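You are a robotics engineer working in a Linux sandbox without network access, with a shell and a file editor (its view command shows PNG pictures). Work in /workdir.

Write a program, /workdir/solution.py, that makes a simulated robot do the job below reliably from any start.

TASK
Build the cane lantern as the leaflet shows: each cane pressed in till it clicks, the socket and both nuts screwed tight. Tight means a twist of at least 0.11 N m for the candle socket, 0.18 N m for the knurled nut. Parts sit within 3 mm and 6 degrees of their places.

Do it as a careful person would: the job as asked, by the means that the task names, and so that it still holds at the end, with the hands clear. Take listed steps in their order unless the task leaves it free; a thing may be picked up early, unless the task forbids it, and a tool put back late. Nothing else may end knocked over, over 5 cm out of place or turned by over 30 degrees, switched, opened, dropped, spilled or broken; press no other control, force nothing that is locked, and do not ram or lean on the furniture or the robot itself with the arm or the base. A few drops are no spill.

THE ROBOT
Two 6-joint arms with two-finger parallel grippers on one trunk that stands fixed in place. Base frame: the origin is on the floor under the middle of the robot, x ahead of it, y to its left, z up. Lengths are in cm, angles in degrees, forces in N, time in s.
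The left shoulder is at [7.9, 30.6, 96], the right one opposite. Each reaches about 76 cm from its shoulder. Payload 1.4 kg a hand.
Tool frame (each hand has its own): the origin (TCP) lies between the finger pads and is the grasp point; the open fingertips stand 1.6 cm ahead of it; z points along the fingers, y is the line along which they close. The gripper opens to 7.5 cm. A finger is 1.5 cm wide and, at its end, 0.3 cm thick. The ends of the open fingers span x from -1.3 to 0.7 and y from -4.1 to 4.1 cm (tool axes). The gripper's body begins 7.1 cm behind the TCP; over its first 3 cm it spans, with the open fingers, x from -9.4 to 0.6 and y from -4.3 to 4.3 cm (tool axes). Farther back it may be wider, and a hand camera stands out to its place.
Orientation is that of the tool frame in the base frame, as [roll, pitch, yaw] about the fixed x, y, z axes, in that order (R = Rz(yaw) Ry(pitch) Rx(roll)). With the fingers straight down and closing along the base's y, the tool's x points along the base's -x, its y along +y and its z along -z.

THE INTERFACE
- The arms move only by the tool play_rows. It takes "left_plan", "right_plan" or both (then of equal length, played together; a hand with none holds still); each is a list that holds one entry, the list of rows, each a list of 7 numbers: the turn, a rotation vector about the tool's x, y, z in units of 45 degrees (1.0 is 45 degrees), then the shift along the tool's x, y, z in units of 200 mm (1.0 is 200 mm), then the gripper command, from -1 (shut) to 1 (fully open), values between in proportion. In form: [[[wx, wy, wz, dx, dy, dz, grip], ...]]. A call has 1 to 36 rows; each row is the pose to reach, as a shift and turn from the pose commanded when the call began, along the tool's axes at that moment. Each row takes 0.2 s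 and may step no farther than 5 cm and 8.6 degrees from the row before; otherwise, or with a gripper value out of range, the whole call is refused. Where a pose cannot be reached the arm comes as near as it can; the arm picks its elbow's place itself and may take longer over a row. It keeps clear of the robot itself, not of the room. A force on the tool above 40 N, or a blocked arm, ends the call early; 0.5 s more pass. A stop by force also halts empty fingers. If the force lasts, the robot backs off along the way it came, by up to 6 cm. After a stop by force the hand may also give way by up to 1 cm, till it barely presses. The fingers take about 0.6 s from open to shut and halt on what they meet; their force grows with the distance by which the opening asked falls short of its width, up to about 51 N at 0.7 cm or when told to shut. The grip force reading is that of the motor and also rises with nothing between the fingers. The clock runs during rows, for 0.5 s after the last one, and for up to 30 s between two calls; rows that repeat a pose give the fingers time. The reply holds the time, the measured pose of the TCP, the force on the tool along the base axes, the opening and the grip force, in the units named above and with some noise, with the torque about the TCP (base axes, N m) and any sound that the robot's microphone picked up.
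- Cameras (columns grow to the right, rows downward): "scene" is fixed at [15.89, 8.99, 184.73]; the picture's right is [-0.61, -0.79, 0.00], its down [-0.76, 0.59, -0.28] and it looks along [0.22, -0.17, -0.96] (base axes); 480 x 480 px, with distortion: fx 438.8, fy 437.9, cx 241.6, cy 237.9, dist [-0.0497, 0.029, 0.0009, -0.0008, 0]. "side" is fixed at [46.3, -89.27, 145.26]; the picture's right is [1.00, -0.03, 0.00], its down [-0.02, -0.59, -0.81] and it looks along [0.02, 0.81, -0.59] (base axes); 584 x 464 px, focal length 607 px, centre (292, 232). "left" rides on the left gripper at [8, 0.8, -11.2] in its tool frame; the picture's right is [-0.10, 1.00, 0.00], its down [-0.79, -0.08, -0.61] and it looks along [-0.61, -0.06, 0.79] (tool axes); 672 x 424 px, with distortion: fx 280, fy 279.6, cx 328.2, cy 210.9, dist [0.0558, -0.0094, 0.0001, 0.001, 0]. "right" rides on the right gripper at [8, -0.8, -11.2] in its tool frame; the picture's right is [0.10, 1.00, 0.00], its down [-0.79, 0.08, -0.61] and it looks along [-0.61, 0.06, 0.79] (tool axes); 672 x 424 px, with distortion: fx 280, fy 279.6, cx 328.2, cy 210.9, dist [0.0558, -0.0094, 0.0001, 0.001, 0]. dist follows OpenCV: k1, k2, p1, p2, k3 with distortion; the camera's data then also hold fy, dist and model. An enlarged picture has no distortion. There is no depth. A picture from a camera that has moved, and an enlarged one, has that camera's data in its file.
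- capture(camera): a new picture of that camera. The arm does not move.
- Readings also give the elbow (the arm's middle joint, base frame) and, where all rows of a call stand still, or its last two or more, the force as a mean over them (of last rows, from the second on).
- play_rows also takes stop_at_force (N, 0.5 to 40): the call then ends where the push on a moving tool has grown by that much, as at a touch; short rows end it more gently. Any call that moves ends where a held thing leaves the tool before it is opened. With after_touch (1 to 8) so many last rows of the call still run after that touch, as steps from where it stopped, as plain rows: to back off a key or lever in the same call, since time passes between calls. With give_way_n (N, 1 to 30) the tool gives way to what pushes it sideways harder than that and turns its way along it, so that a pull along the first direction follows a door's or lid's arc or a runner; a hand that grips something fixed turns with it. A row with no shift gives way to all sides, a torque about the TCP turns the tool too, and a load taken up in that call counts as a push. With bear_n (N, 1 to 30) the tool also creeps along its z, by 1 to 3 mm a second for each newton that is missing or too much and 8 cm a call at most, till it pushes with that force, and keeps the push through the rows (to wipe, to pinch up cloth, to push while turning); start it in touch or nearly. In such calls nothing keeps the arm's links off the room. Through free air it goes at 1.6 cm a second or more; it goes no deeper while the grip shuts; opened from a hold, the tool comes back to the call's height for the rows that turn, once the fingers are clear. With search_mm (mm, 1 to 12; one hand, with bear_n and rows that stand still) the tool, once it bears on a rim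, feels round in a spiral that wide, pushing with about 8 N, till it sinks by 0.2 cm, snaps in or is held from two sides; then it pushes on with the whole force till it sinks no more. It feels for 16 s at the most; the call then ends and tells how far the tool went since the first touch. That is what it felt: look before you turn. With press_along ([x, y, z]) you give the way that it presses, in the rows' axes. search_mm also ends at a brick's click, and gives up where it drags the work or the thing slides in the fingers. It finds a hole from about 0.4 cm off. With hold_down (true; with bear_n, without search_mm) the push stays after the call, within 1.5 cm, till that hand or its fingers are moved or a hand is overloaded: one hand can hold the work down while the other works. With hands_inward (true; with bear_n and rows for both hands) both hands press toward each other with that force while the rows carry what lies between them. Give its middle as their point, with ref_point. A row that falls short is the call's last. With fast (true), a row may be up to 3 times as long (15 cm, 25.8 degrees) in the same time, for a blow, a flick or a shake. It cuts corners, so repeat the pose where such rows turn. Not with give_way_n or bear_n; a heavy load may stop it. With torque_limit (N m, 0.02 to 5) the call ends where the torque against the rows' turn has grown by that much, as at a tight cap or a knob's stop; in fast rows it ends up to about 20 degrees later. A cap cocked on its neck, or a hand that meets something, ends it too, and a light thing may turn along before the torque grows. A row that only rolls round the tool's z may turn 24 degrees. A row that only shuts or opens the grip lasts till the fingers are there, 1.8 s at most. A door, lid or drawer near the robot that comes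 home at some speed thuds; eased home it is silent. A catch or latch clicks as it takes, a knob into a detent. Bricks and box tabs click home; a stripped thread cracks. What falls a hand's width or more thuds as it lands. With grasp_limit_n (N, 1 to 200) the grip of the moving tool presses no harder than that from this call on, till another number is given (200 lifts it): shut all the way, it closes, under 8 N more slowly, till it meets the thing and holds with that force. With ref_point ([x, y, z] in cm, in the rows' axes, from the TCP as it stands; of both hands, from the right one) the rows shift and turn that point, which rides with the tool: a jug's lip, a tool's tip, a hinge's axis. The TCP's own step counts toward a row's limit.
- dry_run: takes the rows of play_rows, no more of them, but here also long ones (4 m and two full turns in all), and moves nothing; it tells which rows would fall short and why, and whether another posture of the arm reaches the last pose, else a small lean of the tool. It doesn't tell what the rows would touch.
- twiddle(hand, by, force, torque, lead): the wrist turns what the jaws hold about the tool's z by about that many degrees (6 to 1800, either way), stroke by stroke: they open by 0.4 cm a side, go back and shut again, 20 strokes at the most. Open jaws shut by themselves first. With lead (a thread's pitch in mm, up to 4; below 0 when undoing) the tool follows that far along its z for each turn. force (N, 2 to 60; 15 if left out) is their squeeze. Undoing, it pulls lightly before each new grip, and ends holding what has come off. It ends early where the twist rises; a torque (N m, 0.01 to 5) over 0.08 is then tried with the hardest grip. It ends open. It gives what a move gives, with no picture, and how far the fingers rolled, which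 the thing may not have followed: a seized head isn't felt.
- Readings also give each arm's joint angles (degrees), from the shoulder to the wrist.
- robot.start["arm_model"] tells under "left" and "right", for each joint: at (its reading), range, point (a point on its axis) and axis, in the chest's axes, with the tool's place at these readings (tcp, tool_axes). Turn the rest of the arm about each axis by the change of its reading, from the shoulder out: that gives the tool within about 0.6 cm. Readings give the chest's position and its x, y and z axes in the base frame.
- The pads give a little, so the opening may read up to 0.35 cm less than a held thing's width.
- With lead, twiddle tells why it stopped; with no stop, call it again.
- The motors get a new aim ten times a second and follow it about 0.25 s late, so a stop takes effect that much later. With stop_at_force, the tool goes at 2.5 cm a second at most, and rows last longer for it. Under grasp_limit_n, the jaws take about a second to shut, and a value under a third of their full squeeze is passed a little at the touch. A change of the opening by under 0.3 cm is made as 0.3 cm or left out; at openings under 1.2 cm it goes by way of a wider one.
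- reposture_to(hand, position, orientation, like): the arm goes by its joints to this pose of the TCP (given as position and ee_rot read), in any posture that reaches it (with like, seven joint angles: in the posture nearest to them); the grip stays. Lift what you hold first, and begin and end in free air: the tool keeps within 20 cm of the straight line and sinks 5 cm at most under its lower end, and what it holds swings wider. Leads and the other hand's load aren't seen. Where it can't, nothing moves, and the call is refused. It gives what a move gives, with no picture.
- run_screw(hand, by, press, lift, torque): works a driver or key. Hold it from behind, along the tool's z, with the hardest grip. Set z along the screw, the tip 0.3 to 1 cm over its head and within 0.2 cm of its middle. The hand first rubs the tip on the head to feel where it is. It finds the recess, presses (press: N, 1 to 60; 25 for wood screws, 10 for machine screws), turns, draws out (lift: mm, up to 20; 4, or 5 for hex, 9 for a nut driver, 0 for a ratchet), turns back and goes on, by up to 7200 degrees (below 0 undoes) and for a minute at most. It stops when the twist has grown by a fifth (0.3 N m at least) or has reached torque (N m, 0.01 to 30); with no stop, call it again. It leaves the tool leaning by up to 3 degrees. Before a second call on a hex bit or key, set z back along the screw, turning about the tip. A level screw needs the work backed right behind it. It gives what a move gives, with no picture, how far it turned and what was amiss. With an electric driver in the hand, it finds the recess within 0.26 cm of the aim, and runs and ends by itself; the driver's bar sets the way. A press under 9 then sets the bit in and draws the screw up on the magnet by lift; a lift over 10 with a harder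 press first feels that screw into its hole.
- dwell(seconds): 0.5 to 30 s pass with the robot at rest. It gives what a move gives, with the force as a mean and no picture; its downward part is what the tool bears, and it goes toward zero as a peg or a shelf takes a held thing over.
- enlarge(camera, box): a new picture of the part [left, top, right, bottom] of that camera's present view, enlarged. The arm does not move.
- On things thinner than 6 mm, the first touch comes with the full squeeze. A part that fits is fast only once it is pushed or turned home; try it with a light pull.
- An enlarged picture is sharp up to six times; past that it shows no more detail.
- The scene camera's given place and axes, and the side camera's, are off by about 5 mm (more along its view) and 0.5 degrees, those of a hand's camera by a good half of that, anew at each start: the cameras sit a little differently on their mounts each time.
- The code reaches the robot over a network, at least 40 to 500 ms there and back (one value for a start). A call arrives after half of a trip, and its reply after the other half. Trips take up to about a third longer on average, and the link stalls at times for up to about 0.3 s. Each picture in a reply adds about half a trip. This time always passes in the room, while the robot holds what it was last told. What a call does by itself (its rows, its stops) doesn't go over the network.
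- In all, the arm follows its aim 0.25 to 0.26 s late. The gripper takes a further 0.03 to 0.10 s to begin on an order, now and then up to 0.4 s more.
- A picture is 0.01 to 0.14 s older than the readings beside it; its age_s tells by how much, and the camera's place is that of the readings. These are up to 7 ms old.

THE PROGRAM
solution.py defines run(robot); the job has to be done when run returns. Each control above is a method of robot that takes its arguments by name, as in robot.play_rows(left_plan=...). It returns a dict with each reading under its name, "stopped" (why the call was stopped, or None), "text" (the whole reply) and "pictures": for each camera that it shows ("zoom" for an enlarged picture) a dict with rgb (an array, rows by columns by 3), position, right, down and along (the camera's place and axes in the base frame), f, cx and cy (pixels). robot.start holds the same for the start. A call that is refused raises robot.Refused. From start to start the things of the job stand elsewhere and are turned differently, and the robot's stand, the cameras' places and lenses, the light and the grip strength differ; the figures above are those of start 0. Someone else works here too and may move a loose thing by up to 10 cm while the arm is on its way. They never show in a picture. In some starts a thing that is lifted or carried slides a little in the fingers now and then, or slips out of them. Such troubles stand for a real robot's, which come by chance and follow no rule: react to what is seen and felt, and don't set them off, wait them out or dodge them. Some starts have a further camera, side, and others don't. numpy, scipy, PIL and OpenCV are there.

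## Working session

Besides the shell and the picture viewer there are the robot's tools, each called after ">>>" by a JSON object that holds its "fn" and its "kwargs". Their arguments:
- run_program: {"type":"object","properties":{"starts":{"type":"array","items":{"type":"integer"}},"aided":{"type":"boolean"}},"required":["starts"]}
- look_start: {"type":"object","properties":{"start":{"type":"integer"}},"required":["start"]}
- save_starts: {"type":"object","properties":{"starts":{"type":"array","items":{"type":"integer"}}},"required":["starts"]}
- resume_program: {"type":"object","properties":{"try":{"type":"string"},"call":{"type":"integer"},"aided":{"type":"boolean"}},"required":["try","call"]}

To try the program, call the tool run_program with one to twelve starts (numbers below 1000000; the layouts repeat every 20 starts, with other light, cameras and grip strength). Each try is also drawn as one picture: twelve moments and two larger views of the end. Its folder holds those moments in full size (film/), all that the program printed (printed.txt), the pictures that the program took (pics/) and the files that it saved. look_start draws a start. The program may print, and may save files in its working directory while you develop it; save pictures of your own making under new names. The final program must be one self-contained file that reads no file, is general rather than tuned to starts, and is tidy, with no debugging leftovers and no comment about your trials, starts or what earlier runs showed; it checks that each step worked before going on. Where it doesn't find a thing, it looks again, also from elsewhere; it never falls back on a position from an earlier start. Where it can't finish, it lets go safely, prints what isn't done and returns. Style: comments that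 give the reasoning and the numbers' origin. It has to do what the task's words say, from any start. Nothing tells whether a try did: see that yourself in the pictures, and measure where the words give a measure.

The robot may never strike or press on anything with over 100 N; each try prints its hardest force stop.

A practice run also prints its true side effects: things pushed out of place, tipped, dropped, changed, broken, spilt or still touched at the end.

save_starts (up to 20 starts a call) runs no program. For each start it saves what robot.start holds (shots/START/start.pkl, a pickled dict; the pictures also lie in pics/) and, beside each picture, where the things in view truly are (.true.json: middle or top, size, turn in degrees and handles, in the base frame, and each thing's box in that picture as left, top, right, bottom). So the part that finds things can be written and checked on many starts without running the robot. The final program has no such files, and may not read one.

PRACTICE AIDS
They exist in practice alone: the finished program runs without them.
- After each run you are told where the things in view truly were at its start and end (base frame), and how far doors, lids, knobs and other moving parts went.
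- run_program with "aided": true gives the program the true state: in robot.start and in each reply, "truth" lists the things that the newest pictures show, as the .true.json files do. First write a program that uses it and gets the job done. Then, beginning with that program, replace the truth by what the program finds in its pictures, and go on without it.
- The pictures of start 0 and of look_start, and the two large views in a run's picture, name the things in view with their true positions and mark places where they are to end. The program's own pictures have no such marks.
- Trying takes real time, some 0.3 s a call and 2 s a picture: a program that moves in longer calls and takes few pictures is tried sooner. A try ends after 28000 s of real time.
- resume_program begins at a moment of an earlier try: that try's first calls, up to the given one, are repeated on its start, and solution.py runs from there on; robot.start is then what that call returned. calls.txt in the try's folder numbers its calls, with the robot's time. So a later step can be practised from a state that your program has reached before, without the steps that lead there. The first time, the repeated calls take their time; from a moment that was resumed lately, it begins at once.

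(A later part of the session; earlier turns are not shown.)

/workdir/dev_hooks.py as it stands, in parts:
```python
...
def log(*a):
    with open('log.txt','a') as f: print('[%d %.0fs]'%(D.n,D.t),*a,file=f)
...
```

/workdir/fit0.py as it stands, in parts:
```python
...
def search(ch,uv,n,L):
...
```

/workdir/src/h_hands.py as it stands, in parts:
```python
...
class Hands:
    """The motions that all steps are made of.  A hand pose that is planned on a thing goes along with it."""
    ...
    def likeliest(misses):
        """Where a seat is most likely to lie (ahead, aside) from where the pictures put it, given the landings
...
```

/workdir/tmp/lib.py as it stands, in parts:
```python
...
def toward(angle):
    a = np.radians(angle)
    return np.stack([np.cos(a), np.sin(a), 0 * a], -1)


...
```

View /workdir/tmp/m.png

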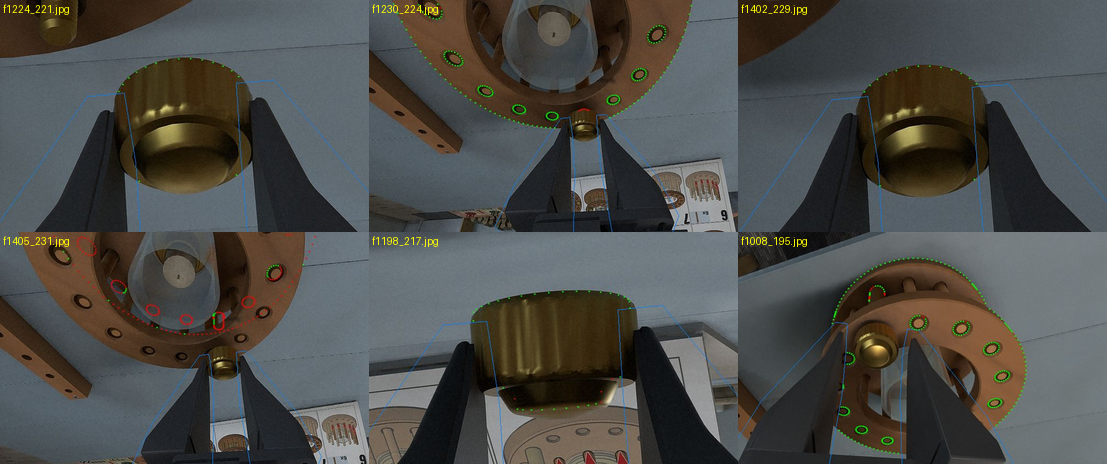

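```bash
cd /workdir && cat > t35.py <<'E'
from lib import *
import re
for f in sorted(glob.glob('runs/%s_*/log.txt'%sys.argv[1])):
    L=open(f).read().split('\n');on=False
    for i,l in enumerate(L):
        if '] lower_into> ' in l:
            on=sys.argv[2] in l;h=float(re.search(r'heading (\S+)',l)[1]);ax=toward(h+np.array([0,90]));tag=f[14:16]+' '+l.split()[3][0]+l.split()[-1];out=[]
        if not on: continue
        if 'look_in_hand' in l: ms=[];out.append('|')
        if '  sink ' in l:
            m=Hands.likeliest(ms)+ax[:,:2]@np.array(re.search(r'miss \[(.*?)\]',L[i-1])[1].split()[:2],float);ms.append(m);out.append('%d,%d'%tuple(np.round(m*100))+(':%s'%l.split()[-1][1:] if len(sys.argv)>3 else ''))
        if '  lower_into height' in l or 'SETBACK' in l: print(tag,*out,l.split()[-1][:5]);on=False
E
python3 t35.py 032 nut z; python3 t35.py 032 socket
```

```text
30 l0 | -1,2:.78 0.78
30 r0 | 21,-1:.95 23,-14:.97 17,-5:.96 -7,0:.74 0.74
31 l20 | 0,-13:.94 5,6:.76 0.76
31 r0 | 30,2:.97 12,1:.73 0.73
32 l20 | 2,8:.78 0.78
32 l0 | 10,0:.76 0.76
33 l10 | 22,-4:.94 11,-1:.76 0.76
33 l0 | 17,-4:.99 1,-4:.77 0.77
35 l20 | 5,5:.93 14,-2:.91 -14,5:.92 16,-5:.93 -3,4:.93 28,-5:.91 -3,4:.94 13,4:.90 | 15,-5:.91 -2,-13:.79 0.79
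35 l20 | 16,10:.95 2,-1:.94 21,-8:.98 7,8:.97 19,14:.01 -6,0:.97 23,-7:.02 18,25:.98 | 11,5:.97 -12,18:.96 -2,-3:.96 21,-12:.01 29,-10:.02 2,16:.99 8,10:.96 13,12:.99 | attem
37 l0 | 14,-3:.75 0.75
37 r10 | 0,3:.96 15,-2:.97 22,-4:.97 -5,5:.00 13,-5:.98 17,9:.97 40,-11:.97 1,-6:.95 | 12,-5:.96 -7,7:.96 19,-7:.97 5,6:.95 18,12:.97 -7,2:.97 20,6:.94 36,-4:.95 | 1,0:.77 0.77
39 l10 | 12,7:.95 6,9:.93 20,-8:.95 -12,-5:.82 0.82
39 l20 | 11,4:.94 -9,2:.98 17,-2:.95 -8,-1:.98 27,-2:.98 3,-14:.95 -8,-4:.96 -3,-7:.95 | 1,-5:.81 0.81
42 r0 | 7,5:.98 7,-4:.73 0.73
42 l10 | 15,12:.78 0.78
54 r10 | 4,6:.76 0.76
54 l30 | 15,-4:.88 4,-15:.88 -4,-16:.72 0.72
56 r10 | 2,2:.74 0.74
56 l30 | 14,0:.97 10,-4:.96 -6,-9:.80 0.80
58 l20 | 13,3:.74 0.74
58 l20 | 10,-7:.96 2,-2:.96 19,-5:.81 0.81
30 r0 | 22,-11 20,-7 15,-2 11,1 2,11 20,9 0.28
31 r20 | 27,-6 9,15 7,6 0,10 14,2 4,-10 2,7 0.33
32 r20 | 17,-13 -2,7 12,-1 34,8 0.31
33 l20 | 17,-10 0.34
35 r20 | 10,12 8,8 21,-7 0.33
37 l20 | 16,-3 0.32
39 r20 | 5,-10 4,1 29,1 0.30
42 r20 | 25,-11 0.18
43 r0 | 18,5 -2,12 0.19
54 r20 | 7,13 0.30
56 r20 | 1,-2 21,6 0.29
58 r20 | 15,13 0.31
```

```bash
cd /workdir && cat > t36.py <<'E'
import re,sys,glob,numpy as np
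for f in sorted(glob.glob('runs/%s_*/log.txt'%sys.argv[1])):
    L=open(f).read().split('\n');out=[]
    for i,l in enumerate(L):
        if 'look_in_hand' in l:
            sup=float(re.search(r'sup (\S+)',l)[1]);st=np.array(re.search(r'step \[(.*?)\]',L[i-1])[1].split(),float);ws=float(re.search(r'sup (\S+)',L[i-1])[1])
            if sup<.7 or (ws>.7 and (np.abs(st[:3]).max()>.5 or abs(st[4])>4)): out.append('%s %s s%.2f/%.2f(%.1f,%.1f,%.0fd)'%(l.split()[0],l.split()[3][:4],sup,ws,st[0],st[2],st[4]))
    print(f[14:16],*out)
E
python3 t36.py 032; grep -h "heard" runs/032_*/log.txt | sed 's/.*heard//' | cut -c1-40 | sort | uniq -c; grep -c "'stopped'" runs/032_*/log.txt | sed 's/.*://' | tr '\n' ' '; grep -h "'stopped'" runs/032_*/log.txt | sed 's/.*stopped//;s/[0-9.]\+/N/g' | cut -c1-90 | sort | uniq -c
```

```text
30 [425 cand s0.92/0.92(0.1,-0.1,-6d)
31 [326 cand s0.83/0.83(-0.1,-0.1,-7d)
32 [86 foot s0.93/0.93(0.1,-0.1,6d)
33 [262 glas s0.67/0.69(-0.2,0.0,2d)
35 [294 cand s0.83/0.79(0.2,-0.1,-7d) [1198 nut s0.89/0.89(-0.3,0.6,-1d)
37 [85 foot s0.96/0.96(1.2,2.2,1d) [329 cand s0.71/0.80(0.1,0.1,-7d) [394 glas s0.71/0.80(-0.4,0.3,5d) [612 cane s1.00/1.00(-0.4,0.5,2d)
39 [75 foot s0.98/0.98(0.2,-0.1,5d) [337 glas s0.68/0.69(-0.5,0.3,4d) [1198 nut s0.00/0.00(0.0,0.0,0d)
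42 [389 glas s0.57/0.59(-0.2,0.1,2d) [823 cane s1.00/1.00(-0.4,0.5,3d)
43 [136 sock s0.94/0.94(0.2,-0.3,-6d)
54 [382 glas s0.79/0.79(0.6,0.3,3d) [590 cane s1.00/1.00(-0.4,0.4,5d) [635 cane s1.00/1.00(-0.1,0.5,4d) [948 nut s0.86/0.86(-0.3,0.7,3d)
56 [81 foot s0.91/0.91(0.0,-0.1,4d) [284 glas s0.60/0.63(-0.1,0.1,4d)
58 [533 cane s1.00/1.00(-0.5,0.7,2d)
    132 ': 'snap'}
4 1 2 0 1 4 5 2 0 3 0 1       1  in row N (left hand)': 'the held thing left the tool; the commanded pose is now the measu
     11  in row N (left hand)': 'the torque grew by the amount asked; the commanded pose is now th
     11  in row N (right hand)': 'the torque grew by the amount asked; the commanded pose is now t
```

```bash
cd /workdir && grep -l "left the tool" runs/032_*/log.txt; f=$(grep -l "left the tool" runs/032_*/log.txt); grep -B9 -A14 "left the tool" $f | cut -c1-210; echo; grep -B8 -A3 "^.85 .*look_in_hand" runs/032_start37/log.txt | cut -c1-200
```

```text
runs/032_start39/log.txt
[1377 2416s]   turn z 85.07 56-0  lag -0.6 off [-0.21  0.   -0.34] M -0.03
[1378 2417s]   steer z 84.91 miss [ 0.59  0.24 -0.61  0.28 -0.75  0.15]
[1379 2418s]   grip (0, 200) width 2.39
[1380 2421s]   turn z 84.04 0-1 12 lag -0.2 off [ 0.58  0.33 -0.23] M -0.10
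[1381 2422s]   turn z 84.00 1-2 12 lag -0.3 off [ 0.69  0.35 -0.27] M -0.09
[1382 2423s]   turn z 84.00 2-4 12 lag 0.3 off [ 0.71  0.35 -0.27] M -0.04
[1383 2424s]   turn z 84.00 4-5 12 lag 0.3 off [ 0.76  0.34 -0.27] M -0.02
[1384 2426s]   turn z 83.99 5-6 12 lag 0.3 off [ 0.79  0.34 -0.28] M 0.02
[1385 2427s]   turn z 83.99 6-8 12 lag 1.0 off [ 0.8   0.33 -0.28] M 0.11
[1386 2429s]    play_rows {'stopped': 'stopped in row 3 (left hand): the held thing left the tool; the commanded pose is now the measured one', 'stopped in row 3 (left hand)': 'the held thing left the tool; the
[1386 2429s]   turn z 84.10 8-9 12 lag 0.9 off [ 1.16  0.61 -0.17] M 0.01
[1387 2431s]   turn z 83.89 9-10 12 lag 0.5 off [ 0.99  0.61 -0.38] M 0.04
[1388 2432s]   turn z 83.90 10-11 12 lag 0.9 off [ 1.    0.6  -0.37] M 0.04
[1389 2433s]   turn z 83.89 11-12 12 lag 0.7 off [ 1.02  0.56 -0.38] M 0.01
[1390 2434s]   turn z 83.89 12-14 12 lag 0.9 off [ 1.03  0.56 -0.38] M 0.05
[1391 2436s]   turn z 83.92 14-15 12 lag 0.6 off [ 1.06  0.53 -0.35] M 0.05
[1392 2437s]   turn z 83.90 15-16 12 lag 1.1 off [ 1.04  0.52 -0.37] M 0.05
[1393 2438s]   turn z 83.91 16-18 12 lag 0.7 off [ 1.05  0.5  -0.36] M 0.05
[1394 2440s]   turn z 83.90 18-19 12 lag 0.8 off [ 1.03  0.51 -0.37] M 0.08
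[1395 2441s]   turn z 83.90 19-20 12 lag 0.9 off [ 1.07  0.48 -0.37] M 0.05
[1396 2442s]   turn z 83.89 20-21 12 lag 0.9 off [ 1.09  0.46 -0.38] M 0.06
[1397 2443s]   turn z 83.89 21-22 12 lag 0.8 off [ 1.09  0.45 -0.38] M 0.04
[1398 2444s]   turn z 83.89 22-24 12 lag 1.1 off [ 1.1   0.44 -0.38] M 0.01
[1399 2446s]   turn z 83.89 24-25 12 lag 0.7 off [ 1.1   0.42 -0.38] M 0.05

[75 158s]   spot foot [48.96  1.77 73.85] yaw 81.9 tilt 0.1 TRUE [47.9, 1.2] z[74.0, 84.0] yaw -99.0 tilt 0
[77 163s]   steer z 82.14 miss [ 0.04 -0.11  0.26 -0.41 -0.36 -0.17]
[78 164s]   steer z 81.14 miss [ 0.01 -0.04 -0.06 -0.12 -0.08 -0.05]
[79 165s]   steer z 80.54 miss [-0.06  0.02  0.07 -0.13 -0.09  0.05]
[80 166s]   steer z 80.14 miss [-0.14  0.09 -0.26  0.12  0.11 -0.04]
[81 168s]   grip (0, 200) width 1.33
[85 174s]    fit f0085_60.jpg r7.8 sup 0.12 n 410 step [ 0.16 -0.1   0.04  0.06  0.78  0.31]
[85 174s]    fit f0085_61.jpg r7.8 sup 0.96 n 446 step [ 1.22 -0.03  2.22 -0.39  0.77  2.03]
[85 174s]   look_in_hand foot sup 0.96 [42.71  3.07 73.95] yaw 88.1 tilt 0.2 pinch [ 1.2  -0.03  3.62] mid 0.00 TRUE [41.9, 2.8] z[74.0, 84.0] yaw -93.0 tilt 0
[86 176s]   steer z 74.90 miss [-0.09 -0.1  -0.22 -0.38  0.06 -0.03]
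[87 178s]   steer z 74.48 miss [-0.09 -0.11  0.2  -0.38  0.06 -0.03]
[88 179s]   steer z 74.16 miss [ 0.05 -0.15  0.44 -0.49 -0.22 -0.03]
```

```bash
cd /workdir && awk '/STEP 23/,/SETBACK/' runs/032_start39/log.txt | grep -E "fit f|spot" | tail -14 | cut -c1-140; cat > t37.py <<'E'
import re,sys,glob,numpy as np
for f in sorted(glob.glob('runs/%s_*/log.txt'%sys.argv[1])):
    L=open(f).read().split('\n');S={};step=0;bad=[]
    for i,l in enumerate(L):
        if '=== STEP' in l: step=int(l.split()[4])
        if ' spot ' in l and step>0:
            n=l.split()[3];j=i-1;s=[]
            while 'fit f' in L[j]: s.append(float(re.search(r'sup (\S+)',L[j])[1]));j-=1
            k=n if n!='foot' else 'f%d'%(0 if step<7 else 1 if step<20 else 2);S.setdefault(k,[]).append(max(s))
            if len(s)>1 and n=='foot': bad.append(l.split()[0][1:])
    print(f[14:16],*['%s %.2f/%.2f'%(k,min(v),np.median(v)) for k,v in S.items() if min(v)<.85],'retry',bad)
E
python3 t37.py 032
```

```text
[1343 2348s]    fit f1343_244.jpg r7.8 sup 0.88 n 220 step [ 0.02  0.04  0.41 -0.29  0.16  0.07]
[1343 2348s]   spot foot [36.45 -4.18 74.65] yaw 1.1 tilt 0.3 TRUE [36.3, -4.4] z[74.0, 84.0] yaw -179.0 tilt 0
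[1355 2371s]    fit f1355_245.jpg r7.8 sup 0.88 n 218 step [-0.07 -0.05  0.41 -0.32  0.15 -0.21]
[1355 2371s]   spot foot [36.38 -4.23 74.64] yaw 0.9 tilt 0.4 TRUE [36.3, -4.4] z[74.0, 84.0] yaw -180.0 tilt 0
[1367 2394s]    fit f1367_246.jpg r7.8 sup 0.88 n 218 step [-0.03 -0.02  0.43 -0.33  0.13 -0.09]
[1367 2394s]   spot foot [36.36 -4.25 74.66] yaw 0.8 tilt 0.4 TRUE [36.3, -4.4] z[74.0, 84.0] yaw -180.0 tilt 0
[1376 2412s]    fit f1376_247.jpg r7.8 sup 0.89 n 283 step [-0.06  0.06  0.4  -0.54  0.17 -0.04]
[1376 2412s]   spot foot [36.3  -4.19 74.64] yaw 0.8 tilt 0.6 TRUE [36.3, -4.4] z[74.0, 84.0] yaw -180.0 tilt 0
[1414 2464s]    fit f1414_248.jpg r7.8 sup 0.42 n 252 step [-0.98 -0.92  0.39 -0.35  0.09 -1.31]
[1414 2464s]    fit f1414_249.jpg r7.8 sup 0.34 n 247 step [-0.79 -1.01  0.18 -0.25 -0.04 -3.38]
[1414 2464s]    fit f1414_250.jpg r7.8 sup 0.82 n 253 step [-1.06 -0.75  0.39 -0.45  0.33 -2.68]
[1414 2464s]    fit f1414_251.jpg r7.8 sup 0.66 n 259 step [-0.65 -1.1   0.38 -0.46  0.04 -4.24]
[1414 2464s]    fit f1414_252.jpg r7.8 sup 0.43 n 237 step [-1.15 -0.58  0.38 -0.27  0.21 -3.33]
[1414 2464s]   spot foot [35.36 -5.09 74.62] yaw 6.1 tilt 0.6 TRUE [35.6, -5.1] z[74.0, 84.0] yaw -174.0 tilt 0
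30 glass 0.75/0.82 f2 0.83/0.94 retry []
31 f0 0.82/0.94 f1 0.78/0.93 retry ['662', '665', '770', '773']
32 f0 0.84/0.95 glass 0.82/0.91 f1 0.81/0.94 f2 0.81/0.97 retry ['845', '927', '1383']
33 candle 0.81/0.89 f1 0.76/0.93 retry ['731']
35 f1 0.81/0.94 retry ['778']
37 f1 0.74/0.95 f2 0.72/0.94 retry ['438', '863', '869', '952', '960', '968', '976', '984', '992', '1000', '1008', '1024', '1048', '1060', '1072']
39 f0 0.82/0.92 glass 0.67/0.78 f1 0.71/0.93 f2 0.82/0.87 retry ['344', '628', '631', '659', '665', '668', '705', '1119', '1414', '1423']
42 f0 0.84/0.93 glass 0.79/0.81 retry []
43 retry []
54 f0 0.83/0.94 glass 0.59/0.75 f1 0.84/0.94 nut 0.75/0.95 retry []
56 f1 0.79/0.94 nut 0.76/1.00 f2 0.84/0.95 retry ['711', '714']
58 glass 0.70/0.77 f1 0.82/0.94 nut 0.78/0.95 f2 0.81/0.96 retry ['539', '941', '1005']
```

```bash
cd /workdir; ls; wc src/*; cat mk.sh; cat x11.py; cat dev_hooks.py
```

```text
bot.py
cam.py
dev_hooks.py
dev_tiles.py
ed.py
exp1.py
exp2.py
exp3.py
exp4.py
exp5.py
fit0.py
fit1.py
kin.py
lib.py
meas.py
mk.sh
mont.py
pics
runs
sb.sh
shots
solution.py
src
start0
t1.py
t10.py
t11.py
t12.py
t13.py
t14.py
t15.py
t16.py
t17.py
t18.py
t19.py
t2.py
t20.py
t21.py
t22.py
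t23.py
t24.py
t25.py
t26.py
t27.py
t28.py
t29.py
t3.py
t30.py
t31.py
t32.py
t33.py
t34.py
t35.py
t36.py
t37.py
t4.py
t5.py
t6.py
t7.py
t8.py
t9.py
tmp
x1.py
x10.py
x11.py
x12.py
x2.py
x3.py
x4.py
x5.py
x6.py
x7.py
x8.py
x9.py
  111   401  2997 src/a_geom.py
  112   856  5758 src/b_parts.py
   76   421  3199 src/c_view.py
  151  1216  8862 src/d_fit.py
  269  1826 14134 src/e_arm.py
  146   961  8364 src/f_survey.py
  306  2066 17058 src/g_bench.py
  321  2101 17207 src/h_hands.py
  287  1583 15228 src/i_build.py
 1779 11431 92807 total
#!/bin/bash
# mk.sh [dev script]: build solution.py
cd /workdir; cat src/[a-z]_*.py > solution.py
[ -n "$1" ] && cat dev_hooks.py $1 >> solution.py
python3 -c "import ast;ast.parse(open('solution.py').read())" && wc -l solution.py
@dev_run
def run(robot):
    drive(robot,Builder(robot))

# ======================================================= DEV HOOKS
import pickle,base64,time,sys,traceback
np.set_printoptions(precision=2,suppress=True,linewidth=200)
class D: n=0;pic=0;plays=[];t=0;truth=None;ck=0;save=True
def log(*a):
    with open('log.txt','a') as f: print('[%d %.0fs]'%(D.n,D.t),*a,file=f)
def fm(T): return '%s yaw %.1f tilt %.1f'%(T[:3,3],bearing(T[:3,0]),tilt_of(T))
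class Spy:
    def __init__(s,r): s.r=r;s.start=r.start;s.Refused=r.Refused
    def __getattr__(s,k):
        def call(**kw):
            rep=getattr(s.r,k)(**kw);D.n+=1;D.t=rep.get('time',D.t);D.truth=rep.get('truth',D.truth)
            extra={a:b for a,b in rep.items() if not a.startswith(('left_','right_','chest')) and a not in('time','text','pictures','truth') and b is not None and 'joints allow' not in a and k not in('enlarge','capture')}
            if extra: log('  ',k,extra)
            return rep
        return call
def overlay(fit):
    im=fit.view.rgb[...,::-1].copy()
    for c in fit.view.fingers:
        p=fit.view.project(c);cv2.polylines(im,[np.int32(p[ConvexHull(p).vertices])],True,(255,128,0),1)
    if hasattr(fit,'on_edge'):
      for p,o in zip(fit.pixels,fit.on_edge): cv2.circle(im,tuple(np.int32(p*16)),12,(0,255,0) if o else (0,0,255),-1,cv2.LINE_AA,4)
    return im
_fi=Fit.__init__
def _fit(s,view,shape,*a,**k):
    _fi(s,view,shape,*a,**k);D.pic+=1;nm='f%04d_%d.jpg'%(D.n,D.pic)
    log('   fit',nm,'r%.1f'%shape.radius,'sup %.2f n %d'%(s.support,s.count),'step',s.step)
    if D.save: cv2.imwrite(nm,overlay(s),[cv2.IMWRITE_JPEG_QUALITY,80])
Fit.__init__=_fit
_pl=Arm.play
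def _play(s,commands,*a,**k):
    q0=s.q.copy();r=_pl(s,commands,*a,**k)
    D.plays.append((s.side,D.n,q0,[s.solve(c)[0] for c in commands[-4:]],s.solve(s.read)[0],s.q.copy(),k));return r
Arm.play=_play
def shot(robot,cam,pts,name):
    v=View(robot.start0['pictures'][cam]) if hasattr(robot,'start0') and 0 else D.cams.get(cam)
    if v is None: return
    p=robot.enlarge(camera=cam,box=v.box_round(pts))['pictures']['zoom'];cv2.imwrite('s%04d_%s.jpg'%(D.n,name),p['rgb'][...,::-1])
def checkpoint(obj,name):
    import io
    class P(pickle.Pickler):
        def persistent_id(s,o): return 'robot' if isinstance(o,Spy) else None
        def reducer_override(s,o):
            if type(o).__name__ in CLS and not isinstance(o,type): return (dict,(),None,None,iter([('__cls',type(o).__name__),('__d',{k:v for k,v in o.__dict__.items() if k not in('_tones','warm','green','light')})]))
            return NotImplemented
    b=io.BytesIO();P(b).dump((obj,D.n,D.cams));import zlib;open('ck_%s.pkl'%name,'wb').write(zlib.compress(b.getvalue(),1));log('CHECKPOINT',name,'call',D.n)
CLS=('Bench','Arm','Shape','View','TopView','Builder','Grasp','Hold','Calibration','Hands','Planner')
def restore(robot,path):
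    import io,zlib
    class U(pickle.Unpickler):
        def persistent_load(s,i): return robot
    memo={}
    def fix(o):
        if id(o) in memo: return memo[id(o)]
        if isinstance(o,dict) and '__cls' in o:
            c=globals()[o['__cls']];n=c.__new__(c);memo[id(o)]=n;n.__dict__.update({k:fix(v) for k,v in o['__d'].items()})
            if c is View:n._tones=None
            if c is Shape and not hasattr(n,'block'): n.block=None
            return n
        if isinstance(o,dict): return {k:fix(v) for k,v in o.items()}
        if isinstance(o,(list,tuple)): return type(o)(fix(v) for v in o)
        return o
    raw=U(io.BytesIO(zlib.decompress(open(path,'rb').read()))).load();obj,D.n,D.cams=fix(raw);return obj
def dev_run(body):
    def run(robot):
        spy=Spy(robot);D.cams={c:View(p) for c,p in robot.start.get('pictures',{}).items() if c in('scene','side')};D.truth=robot.start.get('truth')
        try: body(spy)
        except Exception: log(traceback.format_exc())
        pickle.dump(D.plays,open('plays.pkl','wb'))
    return run
def tr(name):
    for t in D.truth or []:
        if t['name']==name: return {k:v for k,v in t.items() if k not in('name','box','size','foot_top_z')}
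def sync(h,robot,n):
    D.n=n
    for a in h.arms: a.take_readings(robot.start);a.command=a.read.copy();a.opening=a.width;a.load=None
def ty(n): return (tr(n) or {}).get('yaw')

def _wrap(cls,name,before=None,after=None):
    f=getattr(cls,name);static=isinstance(cls.__dict__[name],staticmethod)
    def g(*a,**k):
        if before: log(name+'>',*before(*a,**k))
        r=f(*a,**k)
        if after: log('  '+name,*after(r,*a,**k))
        return r
    setattr(cls,name,staticmethod(g) if static else g)
TN={'foot':'lantern foot','ring':'lantern ring','socket':'candle socket','candle':'short candle','glass':'lantern glass','cane':'lantern cane','nut':'knurled nut'}
def tnear(name,p):
    c=[t for t in D.truth or [] if t['name']==TN.get(kind_of(name),name)]
    if not c: return ''
    t=min(c,key=lambda t:flat_distance(t['centre'],p));return 'TRUE %s z%s yaw %s tilt %s'%(t['centre'][:2],t['foot_top_z'],t['yaw'],t['tilt'])
def _miss(arm,goal): return gap_to(goal@arm.tip,arm.pose@arm.tip)
_wrap(Arm,'steer',after=lambda r,s,goal,**k:('z %.2f'%(goal@s.tip)[2,3],'miss',_miss(s,goal)))
_wrap(Arm,'press',after=lambda r,s,goal,F:(F,'z %.2f'%(goal@s.tip)[2,3],'miss',_miss(s,goal),'F',s.reply[s.side+'_contact_force']))
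_wrap(Arm,'grip',after=lambda r,s,*a:(a,'width',s.width))
_wrap(Bench,'spot',after=lambda r,s,arm,name,*a:(name,fm(s.poses[name]),tnear(name,s.poses[name][:3,3])))
_wrap(Hands,'look_in_hand',after=lambda r,s,arm,*a:(arm.name,'sup %.2f'%r,fm(arm.pose@arm.held),'pinch',s.pinch_in_hand(arm),'mid %.2f'%arm.middle,tnear(arm.name,arm.pose[:3,3])))
_wrap(Hands,'approach',before=lambda s,arm,name,marker,hand:(arm.side,name,hand[:3,3],'heading %.0f lean %.0f'%(heading_of(hand),180-tilt_of(hand))))
_wrap(Hands,'lower_into',before=lambda s,arm,marker,hand,*a:(arm.side,arm.name,hand[:3,3],'heading %.0f lean %.0f'%(heading_of(hand),180-tilt_of(hand))),after=lambda r,s,arm,*a:('height %.2f'%s.height_over(arm,r),))
_wrap(Hands,'turn',after=lambda r,arm,hand,a,b,**k:('z %.2f'%carried(arm.pose,PINCH)[2],'%.0f-%.0f'%(a,b),k.get('press',''),'lag %.1f'%wrapped(heading_of(arm.pose)-heading_of(hand)+b),'off',carried(arm.pose,PINCH)-carried(hand,PINCH),'M %.2f'%arm.twist))
def drive(robot,B,first=0,last=99):
    for i,(what,step) in enumerate(B.steps()):
        if first<=i<=last:
            log('=== STEP',i,what);D.save=i>0;r=B.attempt(step)
            if r: log('GAVE UP',i,what,r);print('GAVE UP',i,what,r);return
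            checkpoint(B,'%02d'%i)
    for a in B.arms: B.bench.park(a)
    log('ALL DONE');print('ALL DONE')
def resume(robot,run,step):
    B=restore(robot,glob.glob('/workdir/runs/%s_*/ck_%02d.pkl'%(run,step))[0])
    B.__dict__.setdefault('thread_left',{})
    for s in B.racked: B.bench.shapes[s+' rack']=rack_with(B.racked[s])
    for n in LOOSE: B.bench.shapes[n]=SHAPES[kind_of(n)]
    for n,s in list(B.fitted.items()): B.note_fitted(n,s)
    return B
import glob

def peek(arm,name):
    p=carried(arm.pose,PINCH);arm.look(p+np.array([[.3,.3,.3],[-.3,-.3,-.3],[.3,-.3,0],[-.3,.3,0]])*2)
    f=tr('lantern foot') or {};post=''
    if f: post=np.array(f['centre'][:2])+6.2*toward(np.array([0,180])+f['yaw'])[:,:2]
    log('   PEEK',tnear(name,p),'posts',str(post).replace('\n',''),'est',(arm.pose@arm.held)[:3,3] if arm.held is not None else '')

def things():
    return '; '.join('%s %s z%s y%s t%s'%(t['name'].split()[-1],t['centre'][:2],t['foot_top_z'][0],t['yaw'],t['tilt']) for t in D.truth or [] if 'cane' not in t['name'] or t['tilt']>5 or abs(t['foot_top_z'][0]-74.6)>.3)
_wrap(Builder,'recover',before=lambda s,e:('SETBACK',repr(e),[(a.side,a.name,a.width,a.reply['stopped']) for a in s.arms],''.join(l.split(', in ')[1].split()[0]+'>' for l in traceback.format_tb(e.__traceback__) if ', in g' not in l)))
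_wrap(Bench,'scene_views',after=lambda r,s:())
_rd=Bench.read_off
def _read_off(s,views,names,error):
    if s.top_view is not None and D.truth: s.robot.capture(camera='scene');log('  TRUTH',things())
    r=_rd(s,views,names,error);log('  found',{k:(round(float(T[0,3]),1),round(float(T[1,3]),1)) for k,T in r[1].items()});return r
Bench.read_off=_read_off
_wrap(Calibration,'discord',after=lambda r,s:('%.1f'%r,len(s.sightings)))
_wrap(Hands,'sink',after=lambda r,s,arm,*a:(arm.name,'%.2f'%r))
_sm=Hands.sound_mouth
def _sound(s,arm,*a):
    h=arm.held.copy();_sm(s,arm,*a);log('  sounded',arm.name,(arm.held-h)[:3,3])
Hands.sound_mouth=_sound
_lg=Hands.let_go
def _let_go(s,arm):
    name=arm.name;_lg(s,arm);b=s.bench
    if 'foot' in b.poses and flat_distance(arm.pose[:3,3],b.poses['foot'][:3,3])<9 and name!='foot':
        v=arm.look(carried(b.poses['foot'],FOOT.hull(1)));t=[x for x in D.truth or [] if flat_distance(x['centre'],arm.pose[:3,3])<12]
        pickle.dump((name,cv2.imencode('.jpg',v.rgb,[1,95])[1],v.pose,v.f,v.centre,v.fingers,b.poses['foot'],t),open('after_%04d.pkl'%D.n,'wb'));log('  after',name,tnear(name,carried(arm.pose,PINCH)),tnear('foot',arm.pose[:3,3]))
Hands.let_go=_let_go
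```

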